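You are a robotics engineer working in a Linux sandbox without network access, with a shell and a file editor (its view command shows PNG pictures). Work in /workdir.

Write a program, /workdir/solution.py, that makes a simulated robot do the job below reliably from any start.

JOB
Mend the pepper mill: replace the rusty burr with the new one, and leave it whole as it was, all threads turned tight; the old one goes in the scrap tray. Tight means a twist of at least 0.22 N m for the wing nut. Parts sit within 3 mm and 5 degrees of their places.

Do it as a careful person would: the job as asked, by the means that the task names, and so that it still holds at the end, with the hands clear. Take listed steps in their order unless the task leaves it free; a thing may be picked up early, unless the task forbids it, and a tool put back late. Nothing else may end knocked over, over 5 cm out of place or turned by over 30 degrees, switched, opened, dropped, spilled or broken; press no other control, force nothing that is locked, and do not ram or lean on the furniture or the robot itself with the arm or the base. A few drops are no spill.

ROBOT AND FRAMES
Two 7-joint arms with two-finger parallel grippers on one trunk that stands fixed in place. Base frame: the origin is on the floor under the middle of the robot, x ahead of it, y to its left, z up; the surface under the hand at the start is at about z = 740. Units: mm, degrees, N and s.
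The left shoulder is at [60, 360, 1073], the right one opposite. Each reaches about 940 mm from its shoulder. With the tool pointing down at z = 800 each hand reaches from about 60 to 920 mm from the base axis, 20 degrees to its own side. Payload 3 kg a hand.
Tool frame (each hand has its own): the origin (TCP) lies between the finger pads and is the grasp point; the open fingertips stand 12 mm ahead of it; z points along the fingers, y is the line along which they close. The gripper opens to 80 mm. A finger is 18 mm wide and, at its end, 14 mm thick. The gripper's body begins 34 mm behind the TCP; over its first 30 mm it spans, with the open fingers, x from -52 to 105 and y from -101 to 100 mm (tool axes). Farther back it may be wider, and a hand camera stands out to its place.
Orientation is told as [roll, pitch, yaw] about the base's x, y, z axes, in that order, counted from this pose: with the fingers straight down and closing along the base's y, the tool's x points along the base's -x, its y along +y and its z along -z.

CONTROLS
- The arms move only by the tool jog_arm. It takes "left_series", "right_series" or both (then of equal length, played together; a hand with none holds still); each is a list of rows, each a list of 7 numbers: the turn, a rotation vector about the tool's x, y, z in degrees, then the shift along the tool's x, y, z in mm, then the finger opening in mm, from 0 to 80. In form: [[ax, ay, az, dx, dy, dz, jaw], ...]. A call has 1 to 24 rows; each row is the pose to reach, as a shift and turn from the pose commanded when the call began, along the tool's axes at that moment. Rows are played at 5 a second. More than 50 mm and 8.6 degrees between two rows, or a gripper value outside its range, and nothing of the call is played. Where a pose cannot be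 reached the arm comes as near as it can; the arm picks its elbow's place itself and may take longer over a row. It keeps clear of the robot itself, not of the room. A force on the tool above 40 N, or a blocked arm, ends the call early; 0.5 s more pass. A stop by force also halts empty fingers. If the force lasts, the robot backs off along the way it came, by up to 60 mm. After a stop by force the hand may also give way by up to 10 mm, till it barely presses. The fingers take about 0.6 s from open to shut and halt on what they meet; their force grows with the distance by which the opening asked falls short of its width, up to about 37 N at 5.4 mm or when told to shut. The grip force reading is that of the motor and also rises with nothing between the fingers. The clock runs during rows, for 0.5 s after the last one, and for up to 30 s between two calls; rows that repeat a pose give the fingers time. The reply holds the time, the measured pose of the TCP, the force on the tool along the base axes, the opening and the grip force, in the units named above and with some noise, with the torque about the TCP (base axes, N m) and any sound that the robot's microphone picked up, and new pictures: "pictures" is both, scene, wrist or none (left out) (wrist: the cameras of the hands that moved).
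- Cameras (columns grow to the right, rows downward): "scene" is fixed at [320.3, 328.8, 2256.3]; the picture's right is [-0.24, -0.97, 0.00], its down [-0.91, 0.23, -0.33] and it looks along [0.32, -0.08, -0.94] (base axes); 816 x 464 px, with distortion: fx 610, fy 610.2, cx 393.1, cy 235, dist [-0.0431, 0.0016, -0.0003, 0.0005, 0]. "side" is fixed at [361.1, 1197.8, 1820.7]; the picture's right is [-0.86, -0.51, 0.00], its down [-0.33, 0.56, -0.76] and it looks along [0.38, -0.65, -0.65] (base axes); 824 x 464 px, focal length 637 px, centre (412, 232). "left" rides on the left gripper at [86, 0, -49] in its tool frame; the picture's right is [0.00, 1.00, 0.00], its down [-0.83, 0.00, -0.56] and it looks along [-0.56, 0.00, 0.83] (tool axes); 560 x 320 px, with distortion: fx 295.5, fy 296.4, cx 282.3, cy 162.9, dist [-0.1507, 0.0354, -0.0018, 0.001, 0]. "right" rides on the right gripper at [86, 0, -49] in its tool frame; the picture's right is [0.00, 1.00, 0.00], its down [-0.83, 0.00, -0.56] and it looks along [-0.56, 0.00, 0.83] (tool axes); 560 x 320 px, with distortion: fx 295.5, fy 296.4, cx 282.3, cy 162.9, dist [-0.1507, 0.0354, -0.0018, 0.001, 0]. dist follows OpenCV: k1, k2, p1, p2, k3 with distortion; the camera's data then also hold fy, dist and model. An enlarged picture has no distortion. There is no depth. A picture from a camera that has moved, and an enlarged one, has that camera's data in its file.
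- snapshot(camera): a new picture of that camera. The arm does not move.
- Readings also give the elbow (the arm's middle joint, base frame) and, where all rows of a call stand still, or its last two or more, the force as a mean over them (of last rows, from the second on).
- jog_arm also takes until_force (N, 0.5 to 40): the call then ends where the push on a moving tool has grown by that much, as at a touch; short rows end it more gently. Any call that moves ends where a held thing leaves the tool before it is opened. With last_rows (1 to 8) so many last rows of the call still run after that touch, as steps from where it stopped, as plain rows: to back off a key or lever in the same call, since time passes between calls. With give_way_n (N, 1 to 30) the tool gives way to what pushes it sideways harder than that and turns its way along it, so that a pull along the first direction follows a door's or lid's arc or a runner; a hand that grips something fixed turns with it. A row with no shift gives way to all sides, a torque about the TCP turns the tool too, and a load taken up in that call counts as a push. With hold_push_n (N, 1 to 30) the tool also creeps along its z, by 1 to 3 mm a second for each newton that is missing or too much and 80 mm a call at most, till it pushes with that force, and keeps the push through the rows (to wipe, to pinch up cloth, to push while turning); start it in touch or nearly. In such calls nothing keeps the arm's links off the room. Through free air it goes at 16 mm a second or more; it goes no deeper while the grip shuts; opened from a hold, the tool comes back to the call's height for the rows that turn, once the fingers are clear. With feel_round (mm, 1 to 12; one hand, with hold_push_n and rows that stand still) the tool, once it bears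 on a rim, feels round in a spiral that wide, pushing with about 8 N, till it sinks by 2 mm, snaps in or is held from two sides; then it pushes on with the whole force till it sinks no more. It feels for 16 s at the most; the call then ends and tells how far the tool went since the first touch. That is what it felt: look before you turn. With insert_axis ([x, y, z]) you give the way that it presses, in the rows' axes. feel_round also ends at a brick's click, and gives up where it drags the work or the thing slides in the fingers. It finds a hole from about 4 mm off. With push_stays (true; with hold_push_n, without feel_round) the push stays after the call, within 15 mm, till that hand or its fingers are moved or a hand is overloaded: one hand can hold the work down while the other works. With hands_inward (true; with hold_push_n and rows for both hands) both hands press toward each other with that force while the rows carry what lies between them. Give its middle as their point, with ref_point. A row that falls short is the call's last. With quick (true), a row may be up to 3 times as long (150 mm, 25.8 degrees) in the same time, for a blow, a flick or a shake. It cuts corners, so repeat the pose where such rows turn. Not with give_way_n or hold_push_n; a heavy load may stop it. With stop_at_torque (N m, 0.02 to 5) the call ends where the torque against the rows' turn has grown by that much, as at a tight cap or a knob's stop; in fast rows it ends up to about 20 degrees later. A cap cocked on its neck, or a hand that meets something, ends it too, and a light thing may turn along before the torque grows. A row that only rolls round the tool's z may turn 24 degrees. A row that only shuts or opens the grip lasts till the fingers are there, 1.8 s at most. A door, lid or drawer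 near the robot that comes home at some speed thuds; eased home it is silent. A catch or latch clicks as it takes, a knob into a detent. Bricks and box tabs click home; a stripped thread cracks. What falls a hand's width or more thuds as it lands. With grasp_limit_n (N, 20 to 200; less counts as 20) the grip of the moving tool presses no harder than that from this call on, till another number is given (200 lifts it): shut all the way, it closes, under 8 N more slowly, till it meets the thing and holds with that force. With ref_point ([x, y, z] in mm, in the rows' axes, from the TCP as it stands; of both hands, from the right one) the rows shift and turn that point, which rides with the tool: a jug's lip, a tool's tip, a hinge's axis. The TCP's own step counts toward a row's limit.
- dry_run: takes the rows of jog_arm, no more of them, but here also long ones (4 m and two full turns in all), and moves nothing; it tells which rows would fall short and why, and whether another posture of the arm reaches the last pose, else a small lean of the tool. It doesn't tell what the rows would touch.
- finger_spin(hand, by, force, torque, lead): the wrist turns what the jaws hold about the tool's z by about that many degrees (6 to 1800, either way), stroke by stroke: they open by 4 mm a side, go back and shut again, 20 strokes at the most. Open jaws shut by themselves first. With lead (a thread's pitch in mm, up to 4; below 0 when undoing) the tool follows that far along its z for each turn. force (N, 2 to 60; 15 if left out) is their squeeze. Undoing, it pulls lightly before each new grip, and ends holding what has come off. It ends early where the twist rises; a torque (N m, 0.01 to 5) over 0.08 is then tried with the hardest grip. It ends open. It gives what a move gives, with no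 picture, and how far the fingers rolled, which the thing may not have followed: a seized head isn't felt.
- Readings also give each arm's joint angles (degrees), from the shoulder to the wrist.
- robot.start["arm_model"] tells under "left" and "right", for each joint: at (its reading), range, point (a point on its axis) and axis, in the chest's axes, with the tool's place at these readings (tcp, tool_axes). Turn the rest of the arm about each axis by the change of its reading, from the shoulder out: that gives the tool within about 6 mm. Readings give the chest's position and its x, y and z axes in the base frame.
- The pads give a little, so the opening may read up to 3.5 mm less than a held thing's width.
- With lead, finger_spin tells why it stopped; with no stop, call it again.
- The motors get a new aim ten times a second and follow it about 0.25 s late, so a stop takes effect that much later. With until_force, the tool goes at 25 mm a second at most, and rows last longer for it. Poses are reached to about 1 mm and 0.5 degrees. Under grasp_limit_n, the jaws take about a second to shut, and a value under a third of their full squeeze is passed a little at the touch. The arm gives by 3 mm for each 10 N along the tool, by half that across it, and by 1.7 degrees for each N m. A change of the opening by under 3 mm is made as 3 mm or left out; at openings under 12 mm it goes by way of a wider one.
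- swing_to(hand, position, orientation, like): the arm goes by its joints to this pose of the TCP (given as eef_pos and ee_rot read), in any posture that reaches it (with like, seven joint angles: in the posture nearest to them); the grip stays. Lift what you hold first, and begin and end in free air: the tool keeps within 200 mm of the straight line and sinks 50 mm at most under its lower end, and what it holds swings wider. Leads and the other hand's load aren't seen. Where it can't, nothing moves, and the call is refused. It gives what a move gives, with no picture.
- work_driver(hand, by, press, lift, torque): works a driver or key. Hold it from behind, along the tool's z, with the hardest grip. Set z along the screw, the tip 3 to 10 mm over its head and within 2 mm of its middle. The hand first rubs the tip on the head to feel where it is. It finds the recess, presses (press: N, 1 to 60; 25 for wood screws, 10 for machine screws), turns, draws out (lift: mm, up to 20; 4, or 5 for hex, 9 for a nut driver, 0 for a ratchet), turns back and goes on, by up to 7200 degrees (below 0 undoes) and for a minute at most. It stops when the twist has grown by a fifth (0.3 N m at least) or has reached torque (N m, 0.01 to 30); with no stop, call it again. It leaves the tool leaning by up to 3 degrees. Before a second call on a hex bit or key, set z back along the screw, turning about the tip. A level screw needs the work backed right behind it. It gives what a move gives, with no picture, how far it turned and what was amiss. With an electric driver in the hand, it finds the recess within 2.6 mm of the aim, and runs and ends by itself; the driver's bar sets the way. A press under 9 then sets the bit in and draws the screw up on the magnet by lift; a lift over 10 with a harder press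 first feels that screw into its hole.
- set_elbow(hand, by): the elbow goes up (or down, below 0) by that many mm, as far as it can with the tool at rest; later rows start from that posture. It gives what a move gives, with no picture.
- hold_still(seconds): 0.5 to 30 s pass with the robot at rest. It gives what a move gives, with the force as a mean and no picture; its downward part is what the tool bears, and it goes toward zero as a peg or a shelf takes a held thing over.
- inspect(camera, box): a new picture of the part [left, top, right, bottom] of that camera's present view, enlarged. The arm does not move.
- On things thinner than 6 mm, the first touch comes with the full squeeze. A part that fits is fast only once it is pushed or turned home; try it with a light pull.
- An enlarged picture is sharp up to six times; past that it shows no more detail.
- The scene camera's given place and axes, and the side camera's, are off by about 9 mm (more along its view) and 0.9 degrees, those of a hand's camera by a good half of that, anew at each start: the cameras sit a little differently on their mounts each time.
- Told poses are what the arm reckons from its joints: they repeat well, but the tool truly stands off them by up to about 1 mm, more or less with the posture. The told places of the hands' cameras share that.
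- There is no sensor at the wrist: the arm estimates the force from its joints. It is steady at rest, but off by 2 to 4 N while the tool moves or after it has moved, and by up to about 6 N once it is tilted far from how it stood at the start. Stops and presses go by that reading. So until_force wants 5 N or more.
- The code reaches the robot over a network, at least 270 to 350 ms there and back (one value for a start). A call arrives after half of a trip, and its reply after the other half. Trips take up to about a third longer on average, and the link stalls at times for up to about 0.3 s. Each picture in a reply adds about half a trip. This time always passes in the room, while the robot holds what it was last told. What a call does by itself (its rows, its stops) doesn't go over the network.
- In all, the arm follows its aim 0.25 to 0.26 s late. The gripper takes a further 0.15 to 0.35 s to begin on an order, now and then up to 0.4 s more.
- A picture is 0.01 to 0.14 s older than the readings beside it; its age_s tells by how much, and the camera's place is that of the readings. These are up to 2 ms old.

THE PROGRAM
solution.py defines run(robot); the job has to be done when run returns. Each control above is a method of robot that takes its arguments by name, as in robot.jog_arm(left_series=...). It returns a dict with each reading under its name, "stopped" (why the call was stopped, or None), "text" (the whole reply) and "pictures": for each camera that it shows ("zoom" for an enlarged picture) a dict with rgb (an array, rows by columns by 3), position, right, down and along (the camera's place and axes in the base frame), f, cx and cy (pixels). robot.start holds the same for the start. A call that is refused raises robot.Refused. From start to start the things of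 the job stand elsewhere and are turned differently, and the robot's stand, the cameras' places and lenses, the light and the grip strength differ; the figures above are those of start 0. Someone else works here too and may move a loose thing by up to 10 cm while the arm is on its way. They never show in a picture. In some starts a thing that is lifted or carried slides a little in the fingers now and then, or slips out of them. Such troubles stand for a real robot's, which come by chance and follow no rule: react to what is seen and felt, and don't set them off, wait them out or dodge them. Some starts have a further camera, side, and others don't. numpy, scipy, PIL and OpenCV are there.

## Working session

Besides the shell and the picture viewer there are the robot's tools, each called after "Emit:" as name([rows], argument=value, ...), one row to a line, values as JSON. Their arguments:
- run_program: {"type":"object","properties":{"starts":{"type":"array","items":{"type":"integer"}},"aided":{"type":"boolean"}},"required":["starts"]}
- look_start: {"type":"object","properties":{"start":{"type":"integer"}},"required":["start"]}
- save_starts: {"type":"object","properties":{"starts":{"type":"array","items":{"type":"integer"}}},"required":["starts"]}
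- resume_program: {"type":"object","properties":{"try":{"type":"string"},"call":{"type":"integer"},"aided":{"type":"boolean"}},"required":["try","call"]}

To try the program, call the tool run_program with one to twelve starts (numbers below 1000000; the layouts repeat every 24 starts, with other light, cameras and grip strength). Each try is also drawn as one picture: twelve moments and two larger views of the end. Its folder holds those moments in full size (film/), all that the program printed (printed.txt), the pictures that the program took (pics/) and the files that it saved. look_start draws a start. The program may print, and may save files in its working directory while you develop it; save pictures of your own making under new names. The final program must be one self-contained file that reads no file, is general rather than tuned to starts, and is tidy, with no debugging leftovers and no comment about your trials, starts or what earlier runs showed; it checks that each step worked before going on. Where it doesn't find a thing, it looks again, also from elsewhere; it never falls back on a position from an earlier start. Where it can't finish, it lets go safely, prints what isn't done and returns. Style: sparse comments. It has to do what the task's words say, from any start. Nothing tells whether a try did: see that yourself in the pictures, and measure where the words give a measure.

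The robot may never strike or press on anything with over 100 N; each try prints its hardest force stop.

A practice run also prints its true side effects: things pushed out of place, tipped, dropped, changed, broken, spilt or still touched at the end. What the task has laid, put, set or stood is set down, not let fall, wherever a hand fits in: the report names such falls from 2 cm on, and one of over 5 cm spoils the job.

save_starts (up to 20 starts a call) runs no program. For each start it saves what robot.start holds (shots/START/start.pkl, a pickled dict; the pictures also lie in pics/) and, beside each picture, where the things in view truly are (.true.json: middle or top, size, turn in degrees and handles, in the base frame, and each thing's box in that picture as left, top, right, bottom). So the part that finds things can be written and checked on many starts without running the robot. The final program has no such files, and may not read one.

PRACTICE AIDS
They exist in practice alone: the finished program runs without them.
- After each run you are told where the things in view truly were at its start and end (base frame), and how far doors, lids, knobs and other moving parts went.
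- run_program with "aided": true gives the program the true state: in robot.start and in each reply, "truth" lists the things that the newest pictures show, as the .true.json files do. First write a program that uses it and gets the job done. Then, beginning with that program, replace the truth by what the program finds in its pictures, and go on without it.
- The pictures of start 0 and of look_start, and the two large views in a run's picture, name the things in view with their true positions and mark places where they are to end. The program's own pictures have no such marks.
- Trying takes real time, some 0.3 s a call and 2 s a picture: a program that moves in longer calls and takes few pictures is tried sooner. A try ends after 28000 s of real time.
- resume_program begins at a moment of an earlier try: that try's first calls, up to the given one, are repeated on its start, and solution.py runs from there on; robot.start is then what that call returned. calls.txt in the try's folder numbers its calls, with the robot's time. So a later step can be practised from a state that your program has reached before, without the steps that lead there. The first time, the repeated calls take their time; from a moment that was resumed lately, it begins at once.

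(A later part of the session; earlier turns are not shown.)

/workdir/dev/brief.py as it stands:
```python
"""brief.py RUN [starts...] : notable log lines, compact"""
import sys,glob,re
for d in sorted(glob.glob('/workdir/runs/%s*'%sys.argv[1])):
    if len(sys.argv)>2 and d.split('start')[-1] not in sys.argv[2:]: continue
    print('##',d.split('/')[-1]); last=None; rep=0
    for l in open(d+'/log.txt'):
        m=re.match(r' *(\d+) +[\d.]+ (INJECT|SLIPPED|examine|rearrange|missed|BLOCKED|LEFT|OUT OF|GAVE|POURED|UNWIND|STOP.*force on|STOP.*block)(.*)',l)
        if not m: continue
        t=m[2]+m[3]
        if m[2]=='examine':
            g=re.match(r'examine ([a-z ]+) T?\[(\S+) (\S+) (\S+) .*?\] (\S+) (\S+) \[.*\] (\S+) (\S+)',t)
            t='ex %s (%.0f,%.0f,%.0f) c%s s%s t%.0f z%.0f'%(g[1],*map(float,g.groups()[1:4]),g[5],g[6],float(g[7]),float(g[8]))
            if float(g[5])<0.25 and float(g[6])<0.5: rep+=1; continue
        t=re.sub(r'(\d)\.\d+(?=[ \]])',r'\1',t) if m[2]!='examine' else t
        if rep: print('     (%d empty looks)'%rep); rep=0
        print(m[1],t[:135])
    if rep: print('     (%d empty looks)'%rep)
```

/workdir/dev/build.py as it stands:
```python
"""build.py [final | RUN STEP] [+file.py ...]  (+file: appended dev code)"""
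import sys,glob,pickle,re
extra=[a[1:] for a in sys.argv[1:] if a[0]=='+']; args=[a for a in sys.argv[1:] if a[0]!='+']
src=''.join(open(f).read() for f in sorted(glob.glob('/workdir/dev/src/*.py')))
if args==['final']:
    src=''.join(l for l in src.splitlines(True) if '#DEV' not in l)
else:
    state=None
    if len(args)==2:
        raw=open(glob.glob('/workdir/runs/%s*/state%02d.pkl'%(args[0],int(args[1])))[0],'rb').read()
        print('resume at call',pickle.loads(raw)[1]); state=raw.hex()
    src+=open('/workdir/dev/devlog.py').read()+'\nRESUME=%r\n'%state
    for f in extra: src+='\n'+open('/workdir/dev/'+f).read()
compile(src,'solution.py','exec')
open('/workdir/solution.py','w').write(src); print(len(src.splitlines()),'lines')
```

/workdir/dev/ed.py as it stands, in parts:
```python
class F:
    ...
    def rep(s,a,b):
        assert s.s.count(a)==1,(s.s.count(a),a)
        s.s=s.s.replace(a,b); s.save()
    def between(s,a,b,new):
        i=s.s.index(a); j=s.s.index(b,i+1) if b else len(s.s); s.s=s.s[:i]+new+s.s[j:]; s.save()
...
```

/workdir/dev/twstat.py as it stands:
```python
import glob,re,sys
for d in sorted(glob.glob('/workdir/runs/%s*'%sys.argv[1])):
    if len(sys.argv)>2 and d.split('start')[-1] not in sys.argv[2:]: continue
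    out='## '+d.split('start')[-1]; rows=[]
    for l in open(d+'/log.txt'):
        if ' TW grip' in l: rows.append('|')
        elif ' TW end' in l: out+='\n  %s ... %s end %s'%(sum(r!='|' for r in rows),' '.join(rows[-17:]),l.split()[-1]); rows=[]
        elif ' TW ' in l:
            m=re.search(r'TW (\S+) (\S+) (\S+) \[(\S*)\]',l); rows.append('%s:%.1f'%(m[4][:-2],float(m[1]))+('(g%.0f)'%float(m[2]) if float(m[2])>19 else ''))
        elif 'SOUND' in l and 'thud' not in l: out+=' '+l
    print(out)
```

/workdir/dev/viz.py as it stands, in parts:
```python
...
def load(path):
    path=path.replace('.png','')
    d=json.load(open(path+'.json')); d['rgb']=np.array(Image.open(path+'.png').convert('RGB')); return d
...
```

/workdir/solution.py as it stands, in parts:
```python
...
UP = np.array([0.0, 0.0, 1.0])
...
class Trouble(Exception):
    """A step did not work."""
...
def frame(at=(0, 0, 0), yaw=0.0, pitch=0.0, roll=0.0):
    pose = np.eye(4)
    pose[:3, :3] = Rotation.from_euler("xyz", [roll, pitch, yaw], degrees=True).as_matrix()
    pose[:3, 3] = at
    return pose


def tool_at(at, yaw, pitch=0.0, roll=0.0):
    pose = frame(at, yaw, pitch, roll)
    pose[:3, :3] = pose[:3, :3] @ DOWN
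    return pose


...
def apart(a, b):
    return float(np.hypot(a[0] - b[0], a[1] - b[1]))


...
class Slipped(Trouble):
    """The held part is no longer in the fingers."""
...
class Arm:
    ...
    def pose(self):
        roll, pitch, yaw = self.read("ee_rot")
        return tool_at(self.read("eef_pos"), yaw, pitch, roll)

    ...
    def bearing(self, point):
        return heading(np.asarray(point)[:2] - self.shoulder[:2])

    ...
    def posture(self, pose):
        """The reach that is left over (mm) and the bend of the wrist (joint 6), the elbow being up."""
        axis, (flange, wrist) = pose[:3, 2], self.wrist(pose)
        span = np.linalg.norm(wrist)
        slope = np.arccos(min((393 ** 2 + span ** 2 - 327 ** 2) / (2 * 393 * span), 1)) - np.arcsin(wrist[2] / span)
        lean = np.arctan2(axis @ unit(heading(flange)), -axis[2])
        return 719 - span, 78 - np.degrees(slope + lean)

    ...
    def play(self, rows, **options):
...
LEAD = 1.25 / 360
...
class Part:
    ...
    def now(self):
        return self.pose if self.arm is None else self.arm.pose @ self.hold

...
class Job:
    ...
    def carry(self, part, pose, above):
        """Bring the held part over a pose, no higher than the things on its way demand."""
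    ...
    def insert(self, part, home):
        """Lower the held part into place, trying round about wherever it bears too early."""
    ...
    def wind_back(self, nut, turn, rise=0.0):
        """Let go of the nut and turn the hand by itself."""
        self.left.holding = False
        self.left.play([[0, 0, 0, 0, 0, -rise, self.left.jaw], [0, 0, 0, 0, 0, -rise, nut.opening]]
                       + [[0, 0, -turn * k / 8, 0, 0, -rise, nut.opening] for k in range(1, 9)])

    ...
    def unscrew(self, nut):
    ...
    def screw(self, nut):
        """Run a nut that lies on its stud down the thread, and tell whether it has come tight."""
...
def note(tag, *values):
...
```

```bash
cd /workdir && sed -n 104,135p runs/060_start2010/trace.txt | cut -c1-200; sed -n 149,153p runs/060_start2010/calls.txt | cut -c1-600
```

```text
104 270.2 jog_arm l [798.8, 60.5, 896.9] [-0.1, 0.0, -89.5] F[0.7, -0.2, 0.5] T[0.23, 0.01, -0.08] gap 44.1  J[2, 72, 52, 43, -49, 80, -54]
105 271.4 jog_arm l [798.8, 60.6, 897.1] [-0.1, 0.0, -90.0] F[1.0, -0.8, 0.1] T[0.27, 0.04, -0.11] gap 44.1  J[2, 72, 52, 43, -49, 80, -55]
106 273.5 jog_arm l [799.3, 60.7, 897.7] [0.2, 0.4, -90.0] F[2.5, -2.7, -0.3] T[0.4, -0.1, -0.12] gap 15.4  J[3, 72, 51, 43, -50, 80, -55]
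107 276.6 jog_arm l [799.3, 58.9, 898.4] [0.1, -0.2, 78.2] F[4.6, -4.7, -7.0] T[-0.05, -0.31, 0.02] gap 15.4  J[6, 69, 40, 43, -38, 77, 111]
108 279.8 jog_arm l [798.8, 60.4, 897.2] [-0.1, 0.3, -102.3] F[0.3, 0.7, -1.1] T[-0.03, -0.01, -0.07] gap 44.5  J[3, 73, 52, 42, -50, 80, -67]
109 283.3 jog_arm l [799.4, 59.5, 898.5] [0.0, -0.1, 78.2] F[4.9, -3.7, -8.2] T[0.11, -0.28, -0.13] gap 15.6  J[6, 68, 39, 43, -37, 77, 111]
110 286.5 jog_arm l [799.2, 60.2, 897.7] [-0.3, 0.2, -102.4] F[-1.1, -0.2, -1.2] T[0.01, -0.24, -0.04] gap 43.5  J[3, 73, 52, 41, -50, 81, -68]
111 290.0 jog_arm l [799.4, 59.4, 898.3] [-0.1, -0.1, 78.3] F[4.6, -4.7, -4.0] T[0.15, -0.29, -0.07] gap 15.8  J[6, 69, 40, 43, -38, 77, 111]
112 293.2 jog_arm l [799.1, 60.3, 898.5] [-0.3, 0.1, -102.2] F[-0.8, -1.5, -2.5] T[0.15, -0.06, -0.1] gap 43.7  J[3, 73, 52, 41, -50, 81, -68]
113 296.7 jog_arm l [799.4, 59.5, 898.7] [-0.1, -0.2, 78.5] F[6.2, -2.4, -7.0] T[-0.13, -0.37, -0.12] gap 15.8  J[6, 68, 38, 44, -36, 76, 111]
114 299.9 jog_arm l [799.0, 60.5, 898.6] [-0.2, 0.1, -102.4] F[-1.6, 0.0, -1.2] T[0.13, -0.37, -0.01] gap 43.7  J[2, 74, 55, 41, -53, 82, -67]
115 303.3 jog_arm l [799.3, 59.5, 898.9] [-0.2, -0.4, 78.3] F[6.3, -3.8, -7.0] T[0.02, -0.1, -0.01] gap 16.0  J[7, 68, 37, 44, -36, 76, 111]
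116 306.6 jog_arm l [798.8, 60.0, 899.1] [-0.2, 0.3, -102.3] F[-0.4, -0.7, -1.9] T[0.11, -0.11, 0.0] gap 43.9  J[2, 73, 53, 42, -51, 81, -67]
117 310.4 jog_arm l [799.5, 59.8, 899.6] [-0.1, 0.0, 78.3] F[7.2, -6.0, -7.2] T[0.27, -0.16, -0.19] gap 15.8  J[6, 69, 40, 44, -38, 77, 111]
118 313.6 jog_arm l [799.2, 60.2, 899.1] [-0.2, 0.3, -102.4] F[0.0, 0.1, -1.1] T[0.02, -0.07, 0.01] gap 43.9  J[3, 73, 52, 41, -50, 81, -68]
119 317.1 jog_arm l [799.5, 59.6, 899.8] [0.1, -0.2, 78.3] F[5.9, -3.9, -4.5] T[0.15, -0.27, -0.16] gap 16.0  J[6, 69, 39, 42, -37, 77, 111]
120 320.3 jog_arm l [799.0, 60.2, 899.0] [-0.3, 0.2, -102.6] F[0.0, -0.9, -0.4] T[0.17, -0.12, 0.0] gap 43.9  J[3, 73, 51, 41, -49, 81, -68]
121 323.9 jog_arm l [799.3, 59.4, 900.3] [-0.1, -0.3, 78.4] F[6.6, -3.0, -8.2] T[0.01, -0.29, -0.07] gap 16.0  J[6, 68, 39, 43, -37, 77, 111]
122 327.2 jog_arm l [799.0, 60.4, 899.5] [-0.3, 0.1, -102.2] F[0.3, 0.6, 0.2] T[-0.03, -0.07, -0.07] gap 44.1  J[3, 73, 52, 41, -49, 81, -68]
123 330.6 jog_arm l [799.2, 59.7, 901.1] [-0.2, -0.2, 78.3] F[7.6, -3.7, -4.1] T[0.13, -0.06, -0.02] gap 16.0  J[6, 68, 38, 44, -36, 77, 111]
124 333.9 jog_arm l [799.0, 60.6, 900.2] [-0.1, 0.1, -102.5] F[0.6, 0.5, 0.7] T[0.14, -0.01, -0.01] gap 43.9  J[2, 74, 56, 42, -54, 82, -67]
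125 337.5 jog_arm l [799.3, 59.4, 901.4] [0.0, -0.1, 78.4] F[6.1, -6.7, -8.0] T[0.18, -0.09, 0.03] gap 16.0  J[6, 68, 39, 43, -37, 77, 111]
126 341.0 jog_arm l [798.9, 60.3, 901.7] [-0.1, 0.2, -102.3] F[0.5, 1.6, -0.6] T[-0.09, 0.02, 0.03] gap 44.1  J[2, 74, 55, 42, -53, 82, -67]
127 344.6 jog_arm l [799.3, 59.3, 901.8] [0.1, -0.4, 78.2] F[8.2, -3.8, -9.0] T[-0.05, -0.09, 0.01] gap 16.0  J[6, 69, 41, 42, -39, 78, 111]
128 347.8 jog_arm l [798.9, 60.4, 902.1] [0.0, 0.2, -102.6] F[-1.1, -0.1, -2.2] T[-0.02, -0.1, -0.04] gap 44.1  J[2, 73, 54, 42, -52, 81, -67]
129 351.3 jog_arm l [799.5, 59.7, 903.5] [0.2, -0.3, 78.1] F[6.6, -4.4, -7.6] T[0.1, -0.24, 0.04] gap 15.8  J[6, 69, 41, 42, -39, 78, 111]
130 354.7 jog_arm l [798.7, 60.0, 903.3] [-0.2, 0.3, -102.1] F[-1.1, -0.1, -0.5] T[0.11, -0.22, -0.04] gap 43.9  J[3, 73, 54, 41, -51, 82, -67]
131 358.1 jog_arm l [799.3, 59.9, 907.2] [0.0, -0.3, 77.9] F[0.7, -0.4, -1.4] T[0.27, -0.02, 0.08] gap 16.0  J[6, 69, 41, 42, -39, 78, 111]
132 359.5 jog_arm l [799.4, 59.9, 928.1] [0.0, -0.3, 77.9] F[0.4, 1.4, -3.0] T[-0.08, -0.06, -0.09] gap 0.0 stopped in row 3 (left hand): the held thing left the tool; the commanded pose is now the me
133 361.1 hold_still l [799.4, 59.8, 927.9] [0.0, -0.3, 77.8] F[0.2, 1.4, -3.2] T[-0.04, -0.09, -0.07] gap 0.0  J[7, 68, 41, 40, -39, 81, 110]
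134 362.9 jog_arm l [799.4, 59.8, 928.0] [0.0, -0.3, 77.8] F[-0.1, 1.5, -3.3] T[-0.07, -0.12, -0.08] gap 44.1  J[7, 68, 41, 40, -39, 81, 110]
135 365.6 jog_arm l [784.2, 45.9, 997.4] [0.1, -0.1, 48.0] F[-0.8, -0.3, -0.9] T[0.08, -0.18, 0.06] gap 44.1  J[8, 63, 43, 39, -38, 87, 81]
149 398.9 s jog_arm
150 400.6 s jog_arm
151 403.1 s jog_arm
152 404.5 s jog_arm
153 409.6 s jog_arm
```

```bash
cd /workdir && cat > dev/slipstat.py <<'EOF'
import sys,glob,re,pickle,numpy as np
rows=[]
for run in sys.argv[1:]:
  for d in sorted(glob.glob('runs/%s_*'%run)):
    try: f=open(d+'/notes.pkl','rb')
    except: continue
    notes=[]
    while True:
        try: notes.append(pickle.load(f))
        except EOFError: break
    step=''
    for i,(n,tag,v) in enumerate(notes):
        if tag=='=====': step=v[1]
        if tag.startswith('SLIPPED'):
            name=tag[8:]; at=v[0][:3,3]; end=None
            for m,t,w in notes[i+1:]:
                if t=='examine '+name and w[1]>0.15 and w[2]>0.25: end=w[0][:3,3]; tilt=w[4]; break
                if t.startswith('SLIPPED') or t=='=====': break
            rows.append((name,step,d[5:],at,end,tilt if end is not None else None))
for name,step,d,at,end,tilt in sorted(rows,key=lambda r:r[:2]):
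    print('%-11s %-28s %-16s h%4d at (%d,%d) ->'%(name,step,d,at[2]-740,at[0],at[1]), 'LOST' if end is None else '(%d,%d,%d) d=%d tilt %d'%(*end,np.hypot(*(end-at)[:2]),tilt))
EOF
python dev/slipstat.py 042 043 051 052 053 054 059 060
```

```text
bridge      put on the bridge            042_start65      h 205 at (631,249) -> (542,241,752) d=88 tilt 90
bridge      put on the bridge            042_start65      h 230 at (542,242) -> (684,288,740) d=149 tilt 1
bridge      put on the bridge            043_start50      h 102 at (630,249) -> (628,248,741) d=1 tilt 4
bridge      put on the bridge            052_start22      h  23 at (597,247) -> (599,247,737) d=1 tilt 0
bridge      put on the bridge            053_start22      h 162 at (631,252) -> (630,253,739) d=1 tilt 2
bridge      put on the bridge            053_start54      h 205 at (629,247) -> (631,248,741) d=2 tilt 0
bridge      take off the bridge          051_start66      h  20 at (629,249) -> (633,249,741) d=3 tilt 0
bridge      take off the bridge          054_start63      h  40 at (630,248) -> (631,246,740) d=2 tilt 4
bridge      take off the bridge          060_start2009    h  39 at (610,250) -> (609,251,739) d=1 tilt 1
crank       put on the crank             043_start49      h 204 at (783,175) -> (787,290,753) d=114 tilt 90
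crank       put on the crank             051_start54      h 192 at (667,550) -> (631,513,752) d=51 tilt 90
crank       put on the crank             051_start54      h 196 at (662,601) -> (600,654,752) d=81 tilt 85
crank       put on the crank             051_start66      h 204 at (748,283) -> (644,323,752) d=110 tilt 91
crank       put on the crank             051_start66      h  94 at (662,559) -> (624,608,752) d=62 tilt 90
crank       put on the crank             052_start22      h 204 at (599,469) -> (547,425,748) d=67 tilt 87
crank       put on the crank             052_start54      h 205 at (702,439) -> (619,470,740) d=88 tilt 0
crank       put on the crank             053_start22      h 126 at (667,554) -> (645,545,749) d=23 tilt 89
crank       put on the crank             053_start22      h 205 at (644,498) -> (642,516,738) d=18 tilt 0
crank       put on the crank             053_start54      h 204 at (783,173) -> (715,249,757) d=102 tilt 165
crank       put on the crank             054_start49      h  73 at (668,545) -> (648,542,740) d=20 tilt 0
crank       put on the crank             054_start60      h 190 at (765,235) -> (706,280,740) d=73 tilt 0
crank       put on the crank             054_start66      h 178 at (753,267) -> (689,327,751) d=88 tilt 72
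crank       take off the crank           042_start63      h  39 at (668,550) -> (655,541,741) d=15 tilt 0
crank       take off the crank           043_start54      h 192 at (667,551) -> (585,499,740) d=96 tilt 0
crank       take off the crank           051_start60      h 203 at (725,359) -> (633,314,740) d=102 tilt 0
crank       take off the crank           052_start22      h 202 at (668,551) -> (594,478,737) d=103 tilt 0
crank       take off the crank           052_start56      h 205 at (677,516) -> (603,431,740) d=112 tilt 0
crank       take off the crank           052_start65      h 205 at (669,551) -> (588,489,740) d=101 tilt 0
crank       take off the crank           054_start22      h 114 at (705,431) -> (655,365,749) d=82 tilt 89
crank       take off the crank           054_start54      h 152 at (732,334) -> (665,298,740) d=76 tilt 0
crank       take off the crank           054_start7       h 159 at (737,317) -> (653,284,740) d=90 tilt 0
crank       take off the crank           060_start2009    h 140 at (726,362) -> (649,324,739) d=86 tilt 0
hopper      put on the hopper            052_start22      h 190 at (794,299) -> (702,229,763) d=116 tilt 69
hopper      put on the hopper            054_start49      h  71 at (779,302) -> (710,292,766) d=69 tilt 69
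hopper      put on the hopper            054_start63      h  79 at (780,297) -> (726,297,765) d=54 tilt 69
hopper      take off the hopper          051_start63      h 109 at (782,301) -> (780,335,765) d=33 tilt 69
hopper      take off the hopper          052_start22      h  39 at (782,303) -> (796,297,738) d=15 tilt 0
hopper      take off the hopper          052_start54      h  40 at (779,304) -> (738,272,740) d=52 tilt 0
hopper      take off the hopper          053_start5       h 103 at (800,118) -> (798,117,808) d=2 tilt 0
hopper      take off the hopper          060_start2010    h 182 at (798,120) -> (799,121,807) d=1 tilt 0
hopper      take off the hopper          060_start22      h 139 at (802,118) -> (801,118,806) d=0 tilt 0
new burr    put in the new burr          054_start7       h 114 at (801,117) -> (826,183,958) d=70 tilt 161
new burr    put in the new burr          060_start66      h 177 at (792,110) -> LOST
wing nut    screw on the first wing nut  042_start68      h 110 at (639,389) -> (639,389,741) d=0 tilt 0
wing nut    screw on the first wing nut  052_start54      h  24 at (639,388) -> (638,391,740) d=3 tilt 0
wing nut    screw on the first wing nut  053_start7       h 200 at (728,-81) -> (700,-82,748) d=27 tilt 59
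wing nut    screw on the first wing nut  053_start7       h 184 at (637,386) -> (638,468,739) d=82 tilt 0
wing nut    screw on the first wing nut  054_start49      h 163 at (715,232) -> (698,261,740) d=33 tilt 0
wing nut    screw on the first wing nut  060_start22      h 150 at (707,254) -> (683,301,738) d=53 tilt 0
wing nut    screw on the second wing nut 042_start63      h 209 at (647,436) -> (631,552,760) d=116 tilt 179
wing nut    screw on the second wing nut 051_start66      h 204 at (706,346) -> (684,390,738) d=49 tilt 0
wing nut    screw on the second wing nut 052_start22      h 140 at (782,183) -> (801,181,878) d=18 tilt 1
wing nut    screw on the second wing nut 054_start66      h 146 at (726,311) -> (699,355,738) d=51 tilt 0
wing nut    screw on the second wing nut 060_start22      h 136 at (782,190) -> (800,179,881) d=21 tilt 0
wing nut    screw on the second wing nut 060_start22      h 168 at (801,180) -> (800,179,881) d=1 tilt 0
wing nut    take off the first wing nut  042_start63      h 207 at (656,439) -> (659,414,749) d=24 tilt 96
wing nut    take off the first wing nut  042_start65      h 204 at (686,382) -> (684,367,749) d=15 tilt 97
wing nut    take off the first wing nut  051_start53      h 173 at (800,179) -> (799,179,888) d=0 tilt 0
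wing nut    take off the first wing nut  053_start22      h 174 at (800,178) -> (800,178,888) d=0 tilt 0
wing nut    take off the first wing nut  054_start63      h 136 at (716,328) -> (625,396,753) d=113 tilt 121
wing nut    take off the first wing nut  054_start65      h  76 at (645,457) -> (667,415,740) d=46 tilt 0
wing nut    take off the second wing nut 051_start60      h 205 at (769,117) -> (618,-4,748) d=194 tilt 95
wing nut    take off the second wing nut 053_start7       h 204 at (783,90) -> (728,-81,748) d=180 tilt 95
wing nut    take off the second wing nut 054_start54      h 204 at (789,80) -> (799,59,889) d=24 tilt 0
wing nut    take off the second wing nut 060_start2010    h 174 at (799,59) -> (799,60,888) d=0 tilt 1
```

```bash
cd /workdir && cat > /tmp/e1.py <<'EOF'
import sys; sys.path.insert(0,'dev')
from ed import F
f=F('40')
f.between('    def wind_back(self, nut, turn, rise=0.0):','    def stroke(self, turn',
'''    def wind_back(self, nut, turn, rise=0.0):
        """Let go of the nut and turn the hand by itself, with the fingertips lifted over the wings."""
        arm = self.left
        arm.holding = False
        rows = [[0, 0, 0, 0, 0, -rise, arm.jaw], [0, 0, 0, 0, 0, -rise, nut.opening]]
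        if turn:
            way = [(0, 12), *[(k / 8, 24) for k in range(9)], (1, 14), (1, 5), (1, 0)]
            rows += [[0, 0, -turn * share, 0, 0, -rise - lift, nut.opening] for share, lift in way]
        if arm.play(rows):
            raise Slipped("the hand has met something beside the wing nut")

''')
f.between('    def unscrew(self, nut):','    def screw(self, nut):',
'''    def unscrew(self, nut):
        """Turn the nut up its stud till it follows a light pull. One that sits high is pulled first."""
        arm = self.left
        end, high = arm.bearing(arm.at) + 100, nut.pose[2, 3] > nut.home[2, 3] + 5
        turns = [0] * high + [np.clip(end - arm.yaw, 0, 188)] + [180] * 24
        for stroke, turn in enumerate(turns):
            level = arm.at[2] + LEAD * turn
            self.stroke(turn, after=(4.5, 4.5))
            note("undo", stroke, arm.at[2] - level, arm.at, arm.gap)  #DEV
            if arm.at[2] - level > 2.1:
                arm.holding, self.strokes = True, max(self.strokes, stroke)
                return
            sink = 0.6 * (stroke < 4)
            self.wind_back(nut, -180 * (stroke >= high), -4.5 - sink)
            nut.hold = frame(-sink * UP) @ nut.hold
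        raise Trouble("the wing nut does not come off")

''')
f.rep('''            if room < -3:
                break
            self.carry(part, home, part.rise + 3)
''','''            if room < -3:
                break
            if part is self.burr and apart(part.now[:3, 3], home[:3, 3]) > 90:
                self.carry(part, frame(-125 * self.mill[:3, 1]) @ home, part.rise + 3)  # to pass between the posts
            self.carry(part, home, part.rise + 3)
''')
EOF
python /tmp/e1.py && cat dev/ed.py && python dev/build.py && grep -n "def wind_back" -A14 solution.py
```

```text
class F:
    def __init__(s,name):
        import glob
        s.p=glob.glob('/workdir/dev/src/%s*.py'%name)[0] if name[0].isdigit() else '/workdir/dev/'+name
        s.s=open(s.p).read()
    def rep(s,a,b):
        assert s.s.count(a)==1,(s.s.count(a),a)
        s.s=s.s.replace(a,b); s.save()
    def between(s,a,b,new):
        i=s.s.index(a); j=s.s.index(b,i+1) if b else len(s.s); s.s=s.s[:i]+new+s.s[j:]; s.save()
    def save(s): open(s.p,'w').write(s.s)
1866 lines
1590:    def wind_back(self, nut, turn, rise=0.0):
1591-        """Let go of the nut and turn the hand by itself, with the fingertips lifted over the wings."""
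1592-        arm = self.left
1593-        arm.holding = False
1594-        rows = [[0, 0, 0, 0, 0, -rise, arm.jaw], [0, 0, 0, 0, 0, -rise, nut.opening]]
1595-        if turn:
1596-            way = [(0, 12), *[(k / 8, 24) for k in range(9)], (1, 14), (1, 5), (1, 0)]
1597-            rows += [[0, 0, -turn * share, 0, 0, -rise - lift, nut.opening] for share, lift in way]
1598-        if arm.play(rows):
1599-            raise Slipped("the hand has met something beside the wing nut")
1600-
1601-    def stroke(self, turn, after=(), **options):
1602-        """Grip the nut and turn it along its thread."""
1603-        arm = self.left
1604-        rows = [[0, 0, -turn * k / 8, 0, 0, -LEAD * turn * k / 8, 0] for k in range(9)]
```

```bash
cd /workdir && python - <<'EOF'
import sys; sys.path.insert(0,'dev')
from ed import F
F('40').rep("end, high = arm.bearing(arm.at) + 100, nut.pose[2, 3] > nut.home[2, 3] + 5","end, high = arm.bearing(arm.at) + 100, int(nut.pose[2, 3] > nut.home[2, 3] + 5)")
EOF
python dev/build.py; python - <<'EOF'
import glob,pickle,numpy as np
import solution as S
class R: pass
out=[]
for f in sorted(glob.glob('shots/*/start.pkl')):
    r=R(); r.start=pickle.load(open(f,'rb'))
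    a=S.Arm(r,'left')
    out.append((round(a.posture(S.tool_at((800,60,897),0))[0],1),round(a.posture(S.tool_at((800,60,928),0))[0],1),f.split('/')[1],a.shoulder.round(1)))
out.sort(key=lambda o:o[0]); print(len(out)); print(out[:4]); print(out[-3:])
EOF
grep -h "fell short\|falls short\|short" runs/05[1-9]_*/log.txt runs/060*/log.txt | cut -c13-160 | sed 's/[0-9.]\+/N/g' | sort | uniq -c | sort -rn | head
```

```text
1866 lines
32
[(np.float64(7.6), np.float64(5.6), '1', array([  59.8,  360. , 1072.9])), (np.float64(7.6), np.float64(5.6), '17', array([  59.8,  360.1, 1073.1])), (np.float64(7.6), np.float64(5.6), '202', array([  59.8,  360. , 1073. ])), (np.float64(7.6), np.float64(5.6), '8', array([  59.8,  360. , 1073. ]))]
[(np.float64(8.0), np.float64(5.9), '22', array([  60.1,  359.9, 1073. ])), (np.float64(8.0), np.float64(6.0), '3', array([  60.2,  359.9, 1072.9])), (np.float64(8.0), np.float64(6.0), '77777', array([  60.1,  359.8, 1073. ]))]
```

Emit:
run_program(starts=[22,66,2010,54,7,63,53,60], aided=true)

```text
start 22: the program ran to its end; ended at 1345 s after 520 calls; force stops 0; side effects: none; picture: runs/061_start22/film.png
truly, at the start (base frame, mm): burr middle [636.0, -21.0, 813.0], turned -88.0 degrees; green hopper middle [800.0, 120.0, 840.0], turned -90.0 degrees; red bridge middle [800.0, 120.0, 883.0], turned -90.0 degrees; crank middle [833.0, 101.0, 927.0], turned -30.0 degrees; wing nut middle [800.0, 180.0, 892.0], turned -90.0 degrees; wing nut middle [800.0, 60.0, 892.0], turned -90.0 degrees; rusty burr middle [800.0, 120.0, 861.0], turned -90.0 degrees; scrap tray top [820.0, -195.0, 744.0], turned -90.0 degrees
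truly, at the end (base frame, mm): burr middle [800.0, 119.0, 861.0], turned -89.0 degrees; green hopper middle [800.0, 120.0, 840.0], turned -94.0 degrees; red bridge middle [801.0, 119.0, 883.0], turned -90.0 degrees; crank middle [834.0, 100.0, 927.0], turned -30.0 degrees; wing nut middle [800.0, 180.0, 893.0], turned 62.0 degrees; wing nut middle [800.0, 60.0, 892.0], turned -115.0 degrees; rusty burr middle [817.0, -187.0, 757.0], turned 89.0 degrees; scrap tray top [820.0, -195.0, 744.0], turned -90.0 degrees
The mill is mended.

start 66: the program ran to its end; ended at 1716 s after 676 calls; force stops 0; side effects: none; picture: runs/061_start66/film.png
truly, at the start (base frame, mm): burr middle [669.0, -46.0, 813.0], turned -98.0 degrees; green hopper middle [800.0, 120.0, 840.0], turned -90.0 degrees; red bridge middle [800.0, 120.0, 883.0], turned -90.0 degrees; crank middle [833.0, 101.0, 927.0], turned -30.0 degrees; wing nut middle [800.0, 180.0, 892.0], turned -90.0 degrees; wing nut middle [800.0, 60.0, 892.0], turned -90.0 degrees; rusty burr middle [800.0, 120.0, 861.0], turned -90.0 degrees; scrap tray top [820.0, -195.0, 744.0], turned -90.0 degrees; scrap tray middle [820.0, -195.0, 754.0], turned -90.0 degrees; spindle block middle [669.0, -46.0, 750.0], turned -98.0 degrees
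truly, at the end (base frame, mm): burr middle [800.0, 120.0, 861.0], turned -88.0 degrees; green hopper middle [800.0, 120.0, 840.0], turned -96.0 degrees; red bridge middle [801.0, 119.0, 883.0], turned -90.0 degrees; crank middle [835.0, 102.0, 927.0], turned -28.0 degrees; wing nut middle [800.0, 180.0, 893.0], turned -96.0 degrees; wing nut middle [800.0, 60.0, 892.0], turned -144.0 degrees; rusty burr middle [819.0, -196.0, 757.0], turned 91.0 degrees; scrap tray top [820.0, -195.0, 744.0], turned -90.0 degrees
The mill is mended.

start 2010: the program ran to its end; ended at 1312 s after 590 calls; force stops 0; side effects: none; picture: runs/061_start2010/film.png
truly, at the start (base frame, mm): burr middle [669.0, -46.0, 813.0], turned -98.0 degrees; green hopper middle [800.0, 120.0, 840.0], turned -90.0 degrees; red bridge middle [800.0, 120.0, 883.0], turned -90.0 degrees; crank middle [833.0, 101.0, 927.0], turned -30.0 degrees; wing nut middle [800.0, 180.0, 892.0], turned -90.0 degrees; wing nut middle [800.0, 60.0, 892.0], turned -90.0 degrees; rusty burr middle [800.0, 120.0, 861.0], turned -90.0 degrees; scrap tray top [820.0, -195.0, 744.0], turned -90.0 degrees; spindle block middle [669.0, -46.0, 750.0], turned -98.0 degrees
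truly, at the end (base frame, mm): burr middle [800.0, 120.0, 861.0], turned -89.0 degrees; green hopper middle [801.0, 120.0, 840.0], turned -89.0 degrees; red bridge middle [801.0, 119.0, 883.0], turned -90.0 degrees; crank middle [834.0, 101.0, 927.0], turned -29.0 degrees; wing nut middle [800.0, 180.0, 893.0], turned 99.0 degrees; wing nut middle [800.0, 60.0, 892.0], turned 130.0 degrees; rusty burr middle [819.0, -197.0, 757.0], turned 91.0 degrees; scrap tray top [820.0, -195.0, 744.0], turned -90.0 degrees
The mill is mended.

start 54: the program ran to its end; ended at 1244 s after 538 calls; force stops 0; side effects: none; picture: runs/061_start54/film.png
truly, at the start (base frame, mm): burr middle [671.0, -23.0, 813.0], turned -85.0 degrees; green hopper middle [800.0, 120.0, 840.0], turned -90.0 degrees; red bridge middle [800.0, 120.0, 883.0], turned -90.0 degrees; crank middle [833.0, 101.0, 927.0], turned -30.0 degrees; wing nut middle [800.0, 180.0, 892.0], turned -90.0 degrees; wing nut middle [800.0, 60.0, 892.0], turned -90.0 degrees; rusty burr middle [800.0, 120.0, 861.0], turned -90.0 degrees; scrap tray top [820.0, -195.0, 744.0], turned -90.0 degrees; spindle block middle [671.0, -23.0, 750.0], turned -85.0 degrees
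truly, at the end (base frame, mm): burr middle [800.0, 120.0, 861.0], turned -87.0 degrees; green hopper middle [800.0, 119.0, 840.0], turned -94.0 degrees; red bridge middle [801.0, 119.0, 883.0], turned -90.0 degrees; crank middle [834.0, 102.0, 927.0], turned -27.0 degrees; wing nut middle [800.0, 180.0, 893.0], turned 62.0 degrees; wing nut middle [800.0, 60.0, 892.0], turned 170.0 degrees; rusty burr middle [818.0, -199.0, 757.0], turned 92.0 degrees; scrap tray top [820.0, -195.0, 744.0], turned -90.0 degrees
The mill is mended.

start 7: the program ran to its end; ended at 1286 s after 511 calls; force stops 0; side effects: none; picture: runs/061_start7/film.png
truly, at the start (base frame, mm): burr middle [661.0, -56.0, 813.0], turned -67.0 degrees; green hopper middle [800.0, 120.0, 840.0], turned -90.0 degrees; red bridge middle [800.0, 120.0, 883.0], turned -90.0 degrees; crank middle [833.0, 101.0, 927.0], turned -30.0 degrees; wing nut middle [800.0, 180.0, 892.0], turned -90.0 degrees; wing nut middle [800.0, 60.0, 892.0], turned -90.0 degrees; rusty burr middle [800.0, 120.0, 861.0], turned -90.0 degrees; scrap tray top [820.0, -195.0, 744.0], turned -90.0 degrees; spindle block middle [661.0, -56.0, 750.0], turned -67.0 degrees; scrap tray middle [820.0, -195.0, 754.0], turned -90.0 degrees
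truly, at the end (base frame, mm): burr middle [800.0, 120.0, 861.0], turned -88.0 degrees; green hopper middle [800.0, 120.0, 840.0], turned -99.0 degrees; red bridge middle [801.0, 120.0, 883.0], turned -90.0 degrees; crank middle [834.0, 101.0, 927.0], turned -28.0 degrees; wing nut middle [800.0, 180.0, 893.0], turned 85.0 degrees; wing nut middle [800.0, 60.0, 892.0], turned -145.0 degrees; rusty burr middle [841.0, -195.0, 757.0], turned 92.0 degrees; scrap tray top [822.0, -195.0, 744.0], turned -90.0 degrees
The mill is mended.

start 63: the program ran to its end; ended at 1284 s after 517 calls; force stops 0; side effects: none; picture: runs/061_start63/film.png
truly, at the start (base frame, mm): burr middle [637.0, 38.0, 813.0], turned -96.0 degrees; green hopper middle [800.0, 120.0, 840.0], turned -90.0 degrees; red bridge middle [800.0, 120.0, 883.0], turned -90.0 degrees; crank middle [833.0, 101.0, 927.0], turned -30.0 degrees; wing nut middle [800.0, 180.0, 892.0], turned -90.0 degrees; wing nut middle [800.0, 60.0, 892.0], turned -90.0 degrees; rusty burr middle [800.0, 120.0, 861.0], turned -90.0 degrees; scrap tray top [820.0, -195.0, 744.0], turned -90.0 degrees; scrap tray middle [820.0, -195.0, 754.0], turned -90.0 degrees
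truly, at the end (base frame, mm): burr middle [800.0, 119.0, 861.0], turned -90.0 degrees; green hopper middle [801.0, 120.0, 840.0], turned -98.0 degrees; red bridge middle [800.0, 120.0, 883.0], turned -90.0 degrees; crank middle [834.0, 100.0, 927.0], turned -30.0 degrees; wing nut middle [800.0, 180.0, 893.0], turned 82.0 degrees; wing nut middle [800.0, 60.0, 892.0], turned -100.0 degrees; rusty burr middle [820.0, -194.0, 757.0], turned 89.0 degrees; scrap tray top [820.0, -195.0, 744.0], turned -90.0 degrees
The mill is mended.

start 53: the program ran to its end; ended at 1230 s after 492 calls; force stops 0; side effects: none; picture: runs/061_start53/film.png
truly, at the start (base frame, mm): burr middle [751.0, -54.0, 813.0], turned -115.0 degrees; green hopper middle [800.0, 120.0, 840.0], turned -90.0 degrees; red bridge middle [800.0, 120.0, 883.0], turned -90.0 degrees; crank middle [833.0, 101.0, 927.0], turned -30.0 degrees; wing nut middle [800.0, 180.0, 892.0], turned -90.0 degrees; wing nut middle [800.0, 60.0, 892.0], turned -90.0 degrees; rusty burr middle [800.0, 120.0, 861.0], turned -90.0 degrees; scrap tray top [820.0, -195.0, 744.0], turned -90.0 degrees
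truly, at the end (base frame, mm): burr middle [800.0, 120.0, 861.0], turned -148.0 degrees; green hopper middle [800.0, 120.0, 840.0], turned -96.0 degrees; red bridge middle [801.0, 120.0, 883.0], turned -90.0 degrees; crank middle [834.0, 102.0, 927.0], turned -29.0 degrees; wing nut middle [800.0, 180.0, 893.0], turned 84.0 degrees; wing nut middle [800.0, 60.0, 892.0], turned -144.0 degrees; rusty burr middle [820.0, -196.0, 757.0], turned 91.0 degrees; scrap tray top [820.0, -195.0, 744.0], turned -90.0 degrees
The mill is mended.

start 60: the program ran to its end; ended at 1344 s after 577 calls; force stops 0; side effects: none; picture: runs/061_start60/film.png
truly, at the start (base frame, mm): burr middle [788.0, -50.0, 813.0], turned -59.0 degrees; green hopper middle [800.0, 120.0, 840.0], turned -90.0 degrees; red bridge middle [800.0, 120.0, 883.0], turned -90.0 degrees; crank middle [833.0, 101.0, 927.0], turned -30.0 degrees; wing nut middle [800.0, 180.0, 892.0], turned -90.0 degrees; wing nut middle [800.0, 60.0, 892.0], turned -90.0 degrees; rusty burr middle [800.0, 120.0, 861.0], turned -90.0 degrees; scrap tray top [820.0, -195.0, 744.0], turned -90.0 degrees
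truly, at the end (base frame, mm): burr middle [800.0, 120.0, 861.0], turned -29.0 degrees; green hopper middle [800.0, 119.0, 840.0], turned -93.0 degrees; red bridge middle [801.0, 119.0, 883.0], turned -90.0 degrees; crank middle [834.0, 101.0, 927.0], turned -29.0 degrees; wing nut middle [800.0, 180.0, 893.0], turned -95.0 degrees; wing nut middle [800.0, 60.0, 892.0], turned 176.0 degrees; rusty burr middle [820.0, -194.0, 757.0], turned 91.0 degrees; scrap tray top [820.0, -195.0, 744.0], turned -90.0 degrees
The mill is mended.
```

```bash
cd /workdir && cp -r dev/src dev/src_v12 && python dev/brief.py 061 | cut -c1-170 | head -90; python dev/twstat.py 061 | cut -c1-200; grep -h "way new burr" runs/061*/log.txt | cut -c1-220
```

```text
## 061_start2010
134 SLIPPED wing nut [651 363 825 | -0 0 18]
144 ex wing nut (674,315,740) c0.76 s0.96 t1 z740
211 UNWIND T[680 -360 1083 | -0 0 -0] [-115  -41   96   98   42.    79  -26. ]
215 UNWIND T[679 360 1082 | -0 0 -0] [-59  28  71.   99 -28  72  18]
## 061_start22
153 SLIPPED bridge [630 248 809 | 0 0 -90]
162 ex bridge (635,249,738) c0.84 s0.95 t0 z738
176 ex hopper (801,118,807) c0.83 s0.86 t0 z807
186 SLIPPED hopper [801 117 867 | -0 0 -93]
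194 ex hopper (802,119,807) c0.83 s0.86 t0 z807
243 UNWIND T[680 -359 1083 | 0 0 0] [-116  -40.    98   98.    40   78  -25]
252 ex rusty burr (884,-184,765) c0.72 s0.91 t97 z742
255 UNWIND T[678 360 1083 | -0 -0 0] [-58  26  69.  100 -26.   71  16]
## 061_start53
210 UNWIND T[679 360 1082 | -0 -0 -0] [-60.   28  70 100 -27  71  17]
## 061_start54
206 UNWIND T[680 -360 1083 | -0 0 -0] [-115  -42   96   98.    42   79  -26]
210 UNWIND T[679 360 1083 | 0 -0 0] [-59  28.   70 100 -27  71  17]
## 061_start60
89 SLIPPED wing nut [743 284 898 | -0 0 62]
98 ex wing nut (767,243,740) c0.72 s0.95 t1 z740
207 UNWIND T[680 -359 1083 | 0 -0 0] [-115  -40   97   98   41   78  -25]
211 UNWIND T[679 361 1082 | 0 -0 0] [-59  27  69 100 -27  71  17]
384 rearrange wing nut [766 243 740 | 0 0 69] left T[769 250 754 | 0 8 69] 16 T[0 -0 -0 | 0 8 -0]
414 ex wing nut (640,470,740) c0.72 s0.95 t0 z740
## 061_start63
134 SLIPPED wing nut [660 346 836 | -0 0 20]
144 ex wing nut (688,292,741) c0.77 s0.95 t1 z741
213 UNWIND T[680 -359 1082 | -0 -0 -0] [-115  -39   98   99.    40   77  -24]
217 UNWIND T[679 359 1083 | -0 0 -0] [-59  27  70.  100.  -27  72.   17]
## 061_start66
210 UNWIND T[681 -360 1084 | 0 -0 0] [-116  -40   98   98   40   78  -25]
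214 UNWIND T[679 360 1082 | 0 0 -0] [-59  27  69 100 -27  71  17]
306 SLIPPED wing nut [704 255 890 | 0 0 40]
316 ex wing nut (683,302,740) c0.77 s0.97 t0 z740
408 ex wing nut (632,398,740) c0.77 s0.97 t0 z740
420 SLIPPED wing nut [772 215 926 | 0 0 71]
     (1 empty looks)
435 ex wing nut (742,240,749) c0.63 s0.75 t96 z740
435 rearrange wing nut T[742 239 749 | 83 -17 51] left T[730 248 755 | 0 -32 -50] 35 T[0 -0 0 | 0 52 0]
469 ex wing nut (743,234,761) c0.76 s0.87 t179 z741
469 rearrange wing nut T[743 233 761 | -0 -0 -48] left T[738 239 761 | -0 -32 -47] 16 T[-0 0 -0 | -0 60 -0]
498 ex wing nut (642,451,740) c0.74 s0.91 t1 z740
580 SLIPPED crank [761 236 931 | 0 0 -14]
590 ex crank (703,263,753) c0.75 s0.91 t91 z740
590 rearrange crank T[702 263 753 | 88 0 -155] left T[781 270 759 | 0 8 -65] 25 T[0 0 -0 | 0 -40 0]
618 ex crank (662,556,752) c0.77 s0.96 t73 z740
618 rearrange crank [662 556 752 | 72 3 24] left T[740 564 757 | -4 35 -67] 25 T[0 0 0 | -0 -36 0]
647 ex crank (663,499,741) c0.78 s0.97 t0 z741
## 061_start7
194 SLIPPED rusty burr [798 117 911 | -0 0 5]
197 UNWIND T[678 -360 1083 | 0 -0 0] [-137.   -16  132  101   13   67   -9. ]
201 UNWIND T[679 361 1083 | 0 -0 -0] [-59  27  69 100.  -27  71  17]
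208 ex rusty burr (799,118,790) c0.79 s0.95 t1 z791
## 2010
  18 ... 174:0.8 170:0.8 166:0.8 163:0.8 159:0.8 156:0.9 155:1.0 152:1.0 149:1.0(g19) 145:1.1(g20) 142:1.4(g20) 139:1.3(g20) 136:1.3(g21) 133:1.4(g22) 130:1.5(g22) | 129:2.2(g24) end 29.6
  49 ... 153:1.3(g21) 149:1.3(g21) 146:1.4(g22) 142:1.3(g22) 139:1.3(g22) 135:1.4(g22) | 132:1.5(g23) 128:1.5(g23) 125:1.6(g24) 121:1.4(g24) 117:1.4(g24) 114:1.5(g24) 110:1.3(g24) 106:1.4(g24) 103:1.5
## 22
  4 ... | | | | -115:1.1 -115:1.4 -115:1.6(g20) -115:1.9(g23) end 32.6
  4 ... | | | 62:1.3 62:1.4(g20) 62:1.7(g22) 62:2.1(g24) end 32.0
## 53
  5 ... | | | | -144:1.0 -144:1.4 -144:1.6(g19) -144:1.7(g21) -145:2.1(g24) end 36.2
  4 ... | | | 84:1.4 84:1.3(g20) 84:1.7(g21) 84:1.9(g24) end 36.6
## 54
  15 ... | | -154:0.5 -158:0.5 -161:0.6 -165:0.6 -169:0.6 -172:0.6 -176:0.8 -180:1.0 176:0.9 173:0.9 170:1.2 170:1.4 170:1.6(g19) 169:1.8(g22) 169:2.4(g24) end 33.7
  23 ... 114:1.0 110:1.0 106:0.9 102:1.0 98:1.1 95:1.0 91:1.0 87:1.1 84:1.2 80:1.1 76:1.2 73:1.0 69:1.1 65:1.4 62:1.2 62:1.5(g21) 62:1.9(g23) end 33.9
## 60
  14 ... | | | -151:0.5 -155:0.4 -158:0.5 -162:0.5 -166:0.6 -169:0.5 -173:0.7 -177:0.8 179:0.8 176:0.9 175:1.6 175:1.8 175:2.0(g20) 175:2.4(g23) end 41.0
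  37 ... -51:0.9 -55:0.9 | -59:1.1 -63:0.9 -66:1.1 -70:1.0 -74:1.0 -78:1.1 -82:1.0 -85:1.1 -89:1.1 -93:1.2 -96:1.3 -96:1.8(g19) -96:1.8(g21) -96:2.1(g24) end 41.3
## 63
  5 ... | | | | -102:1.1 -102:1.8 -102:1.8(g19) -102:2.0(g22) -102:2.2(g24) end 35.8
  15 ... | 120:0.5 | 117:0.5 113:0.5 110:0.5 106:0.4 102:0.3 98:0.5 94:0.4 90:0.6 86:0.4 82:0.4 82:1.1 82:1.1 82:1.5(g21) 82:1.6(g23) end 36.1
## 66
  5 ... | | | | -145:1.0 -145:1.4 -145:1.6(g20) -145:1.7(g22) -145:2.2(g24) end 34.8
  4 ... | | | -96:1.3 -96:1.7(g20) -96:1.8(g22) -96:2.4(g24) end 35.0
## 7
  5 ... | | | | -146:1.0 -146:1.3 -146:1.5(g20) -146:2.0(g22) -146:2.2(g25) end 33.3
  4 ... | | | 85:1.1 85:1.3 85:1.6(g21) 85:1.9(g23) end 32.6
 222  598.0 way new burr [666. -46. 914.] [674. 120. 944.]
 224  601.6 way new burr [674. 120. 944.] [799. 120. 944.]
 265  720.4 way new burr [636. -21. 913.] [676. 119. 944.]
 267  724.7 way new burr [676. 119. 944.] [801. 119. 944.]
 220  583.9 way new burr [751. -54. 915.] [731.  -8. 945.] [675. 120. 946.]
 222  588.2 way new burr [675. 120. 946.] [800. 120. 946.]
 218  575.3 way new burr [671. -24. 915.] [675. 119. 945.]
 220  578.8 way new burr [674. 119. 945.] [800. 119. 945.]
 221  595.5 way new burr [788. -50. 915.] [758.  -4. 945.] [675. 120. 946.]
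 223  599.9 way new burr [675. 120. 946.] [800. 120. 946.]
 227  620.2 way new burr [637.  36. 915.] [676. 118. 946.]
 229  624.1 way new burr [677. 118. 945.] [801. 118. 946.]
 224  589.2 way new burr [669. -46. 914.] [675. 120. 945.]
 226  593.1 way new burr [674. 120. 946.] [800. 120. 945.]
 239  639.5 way new burr [661. -56. 915.] [675. 119. 945.]
 241  643.3 way new burr [675. 119. 945.] [800. 119. 945.]
```

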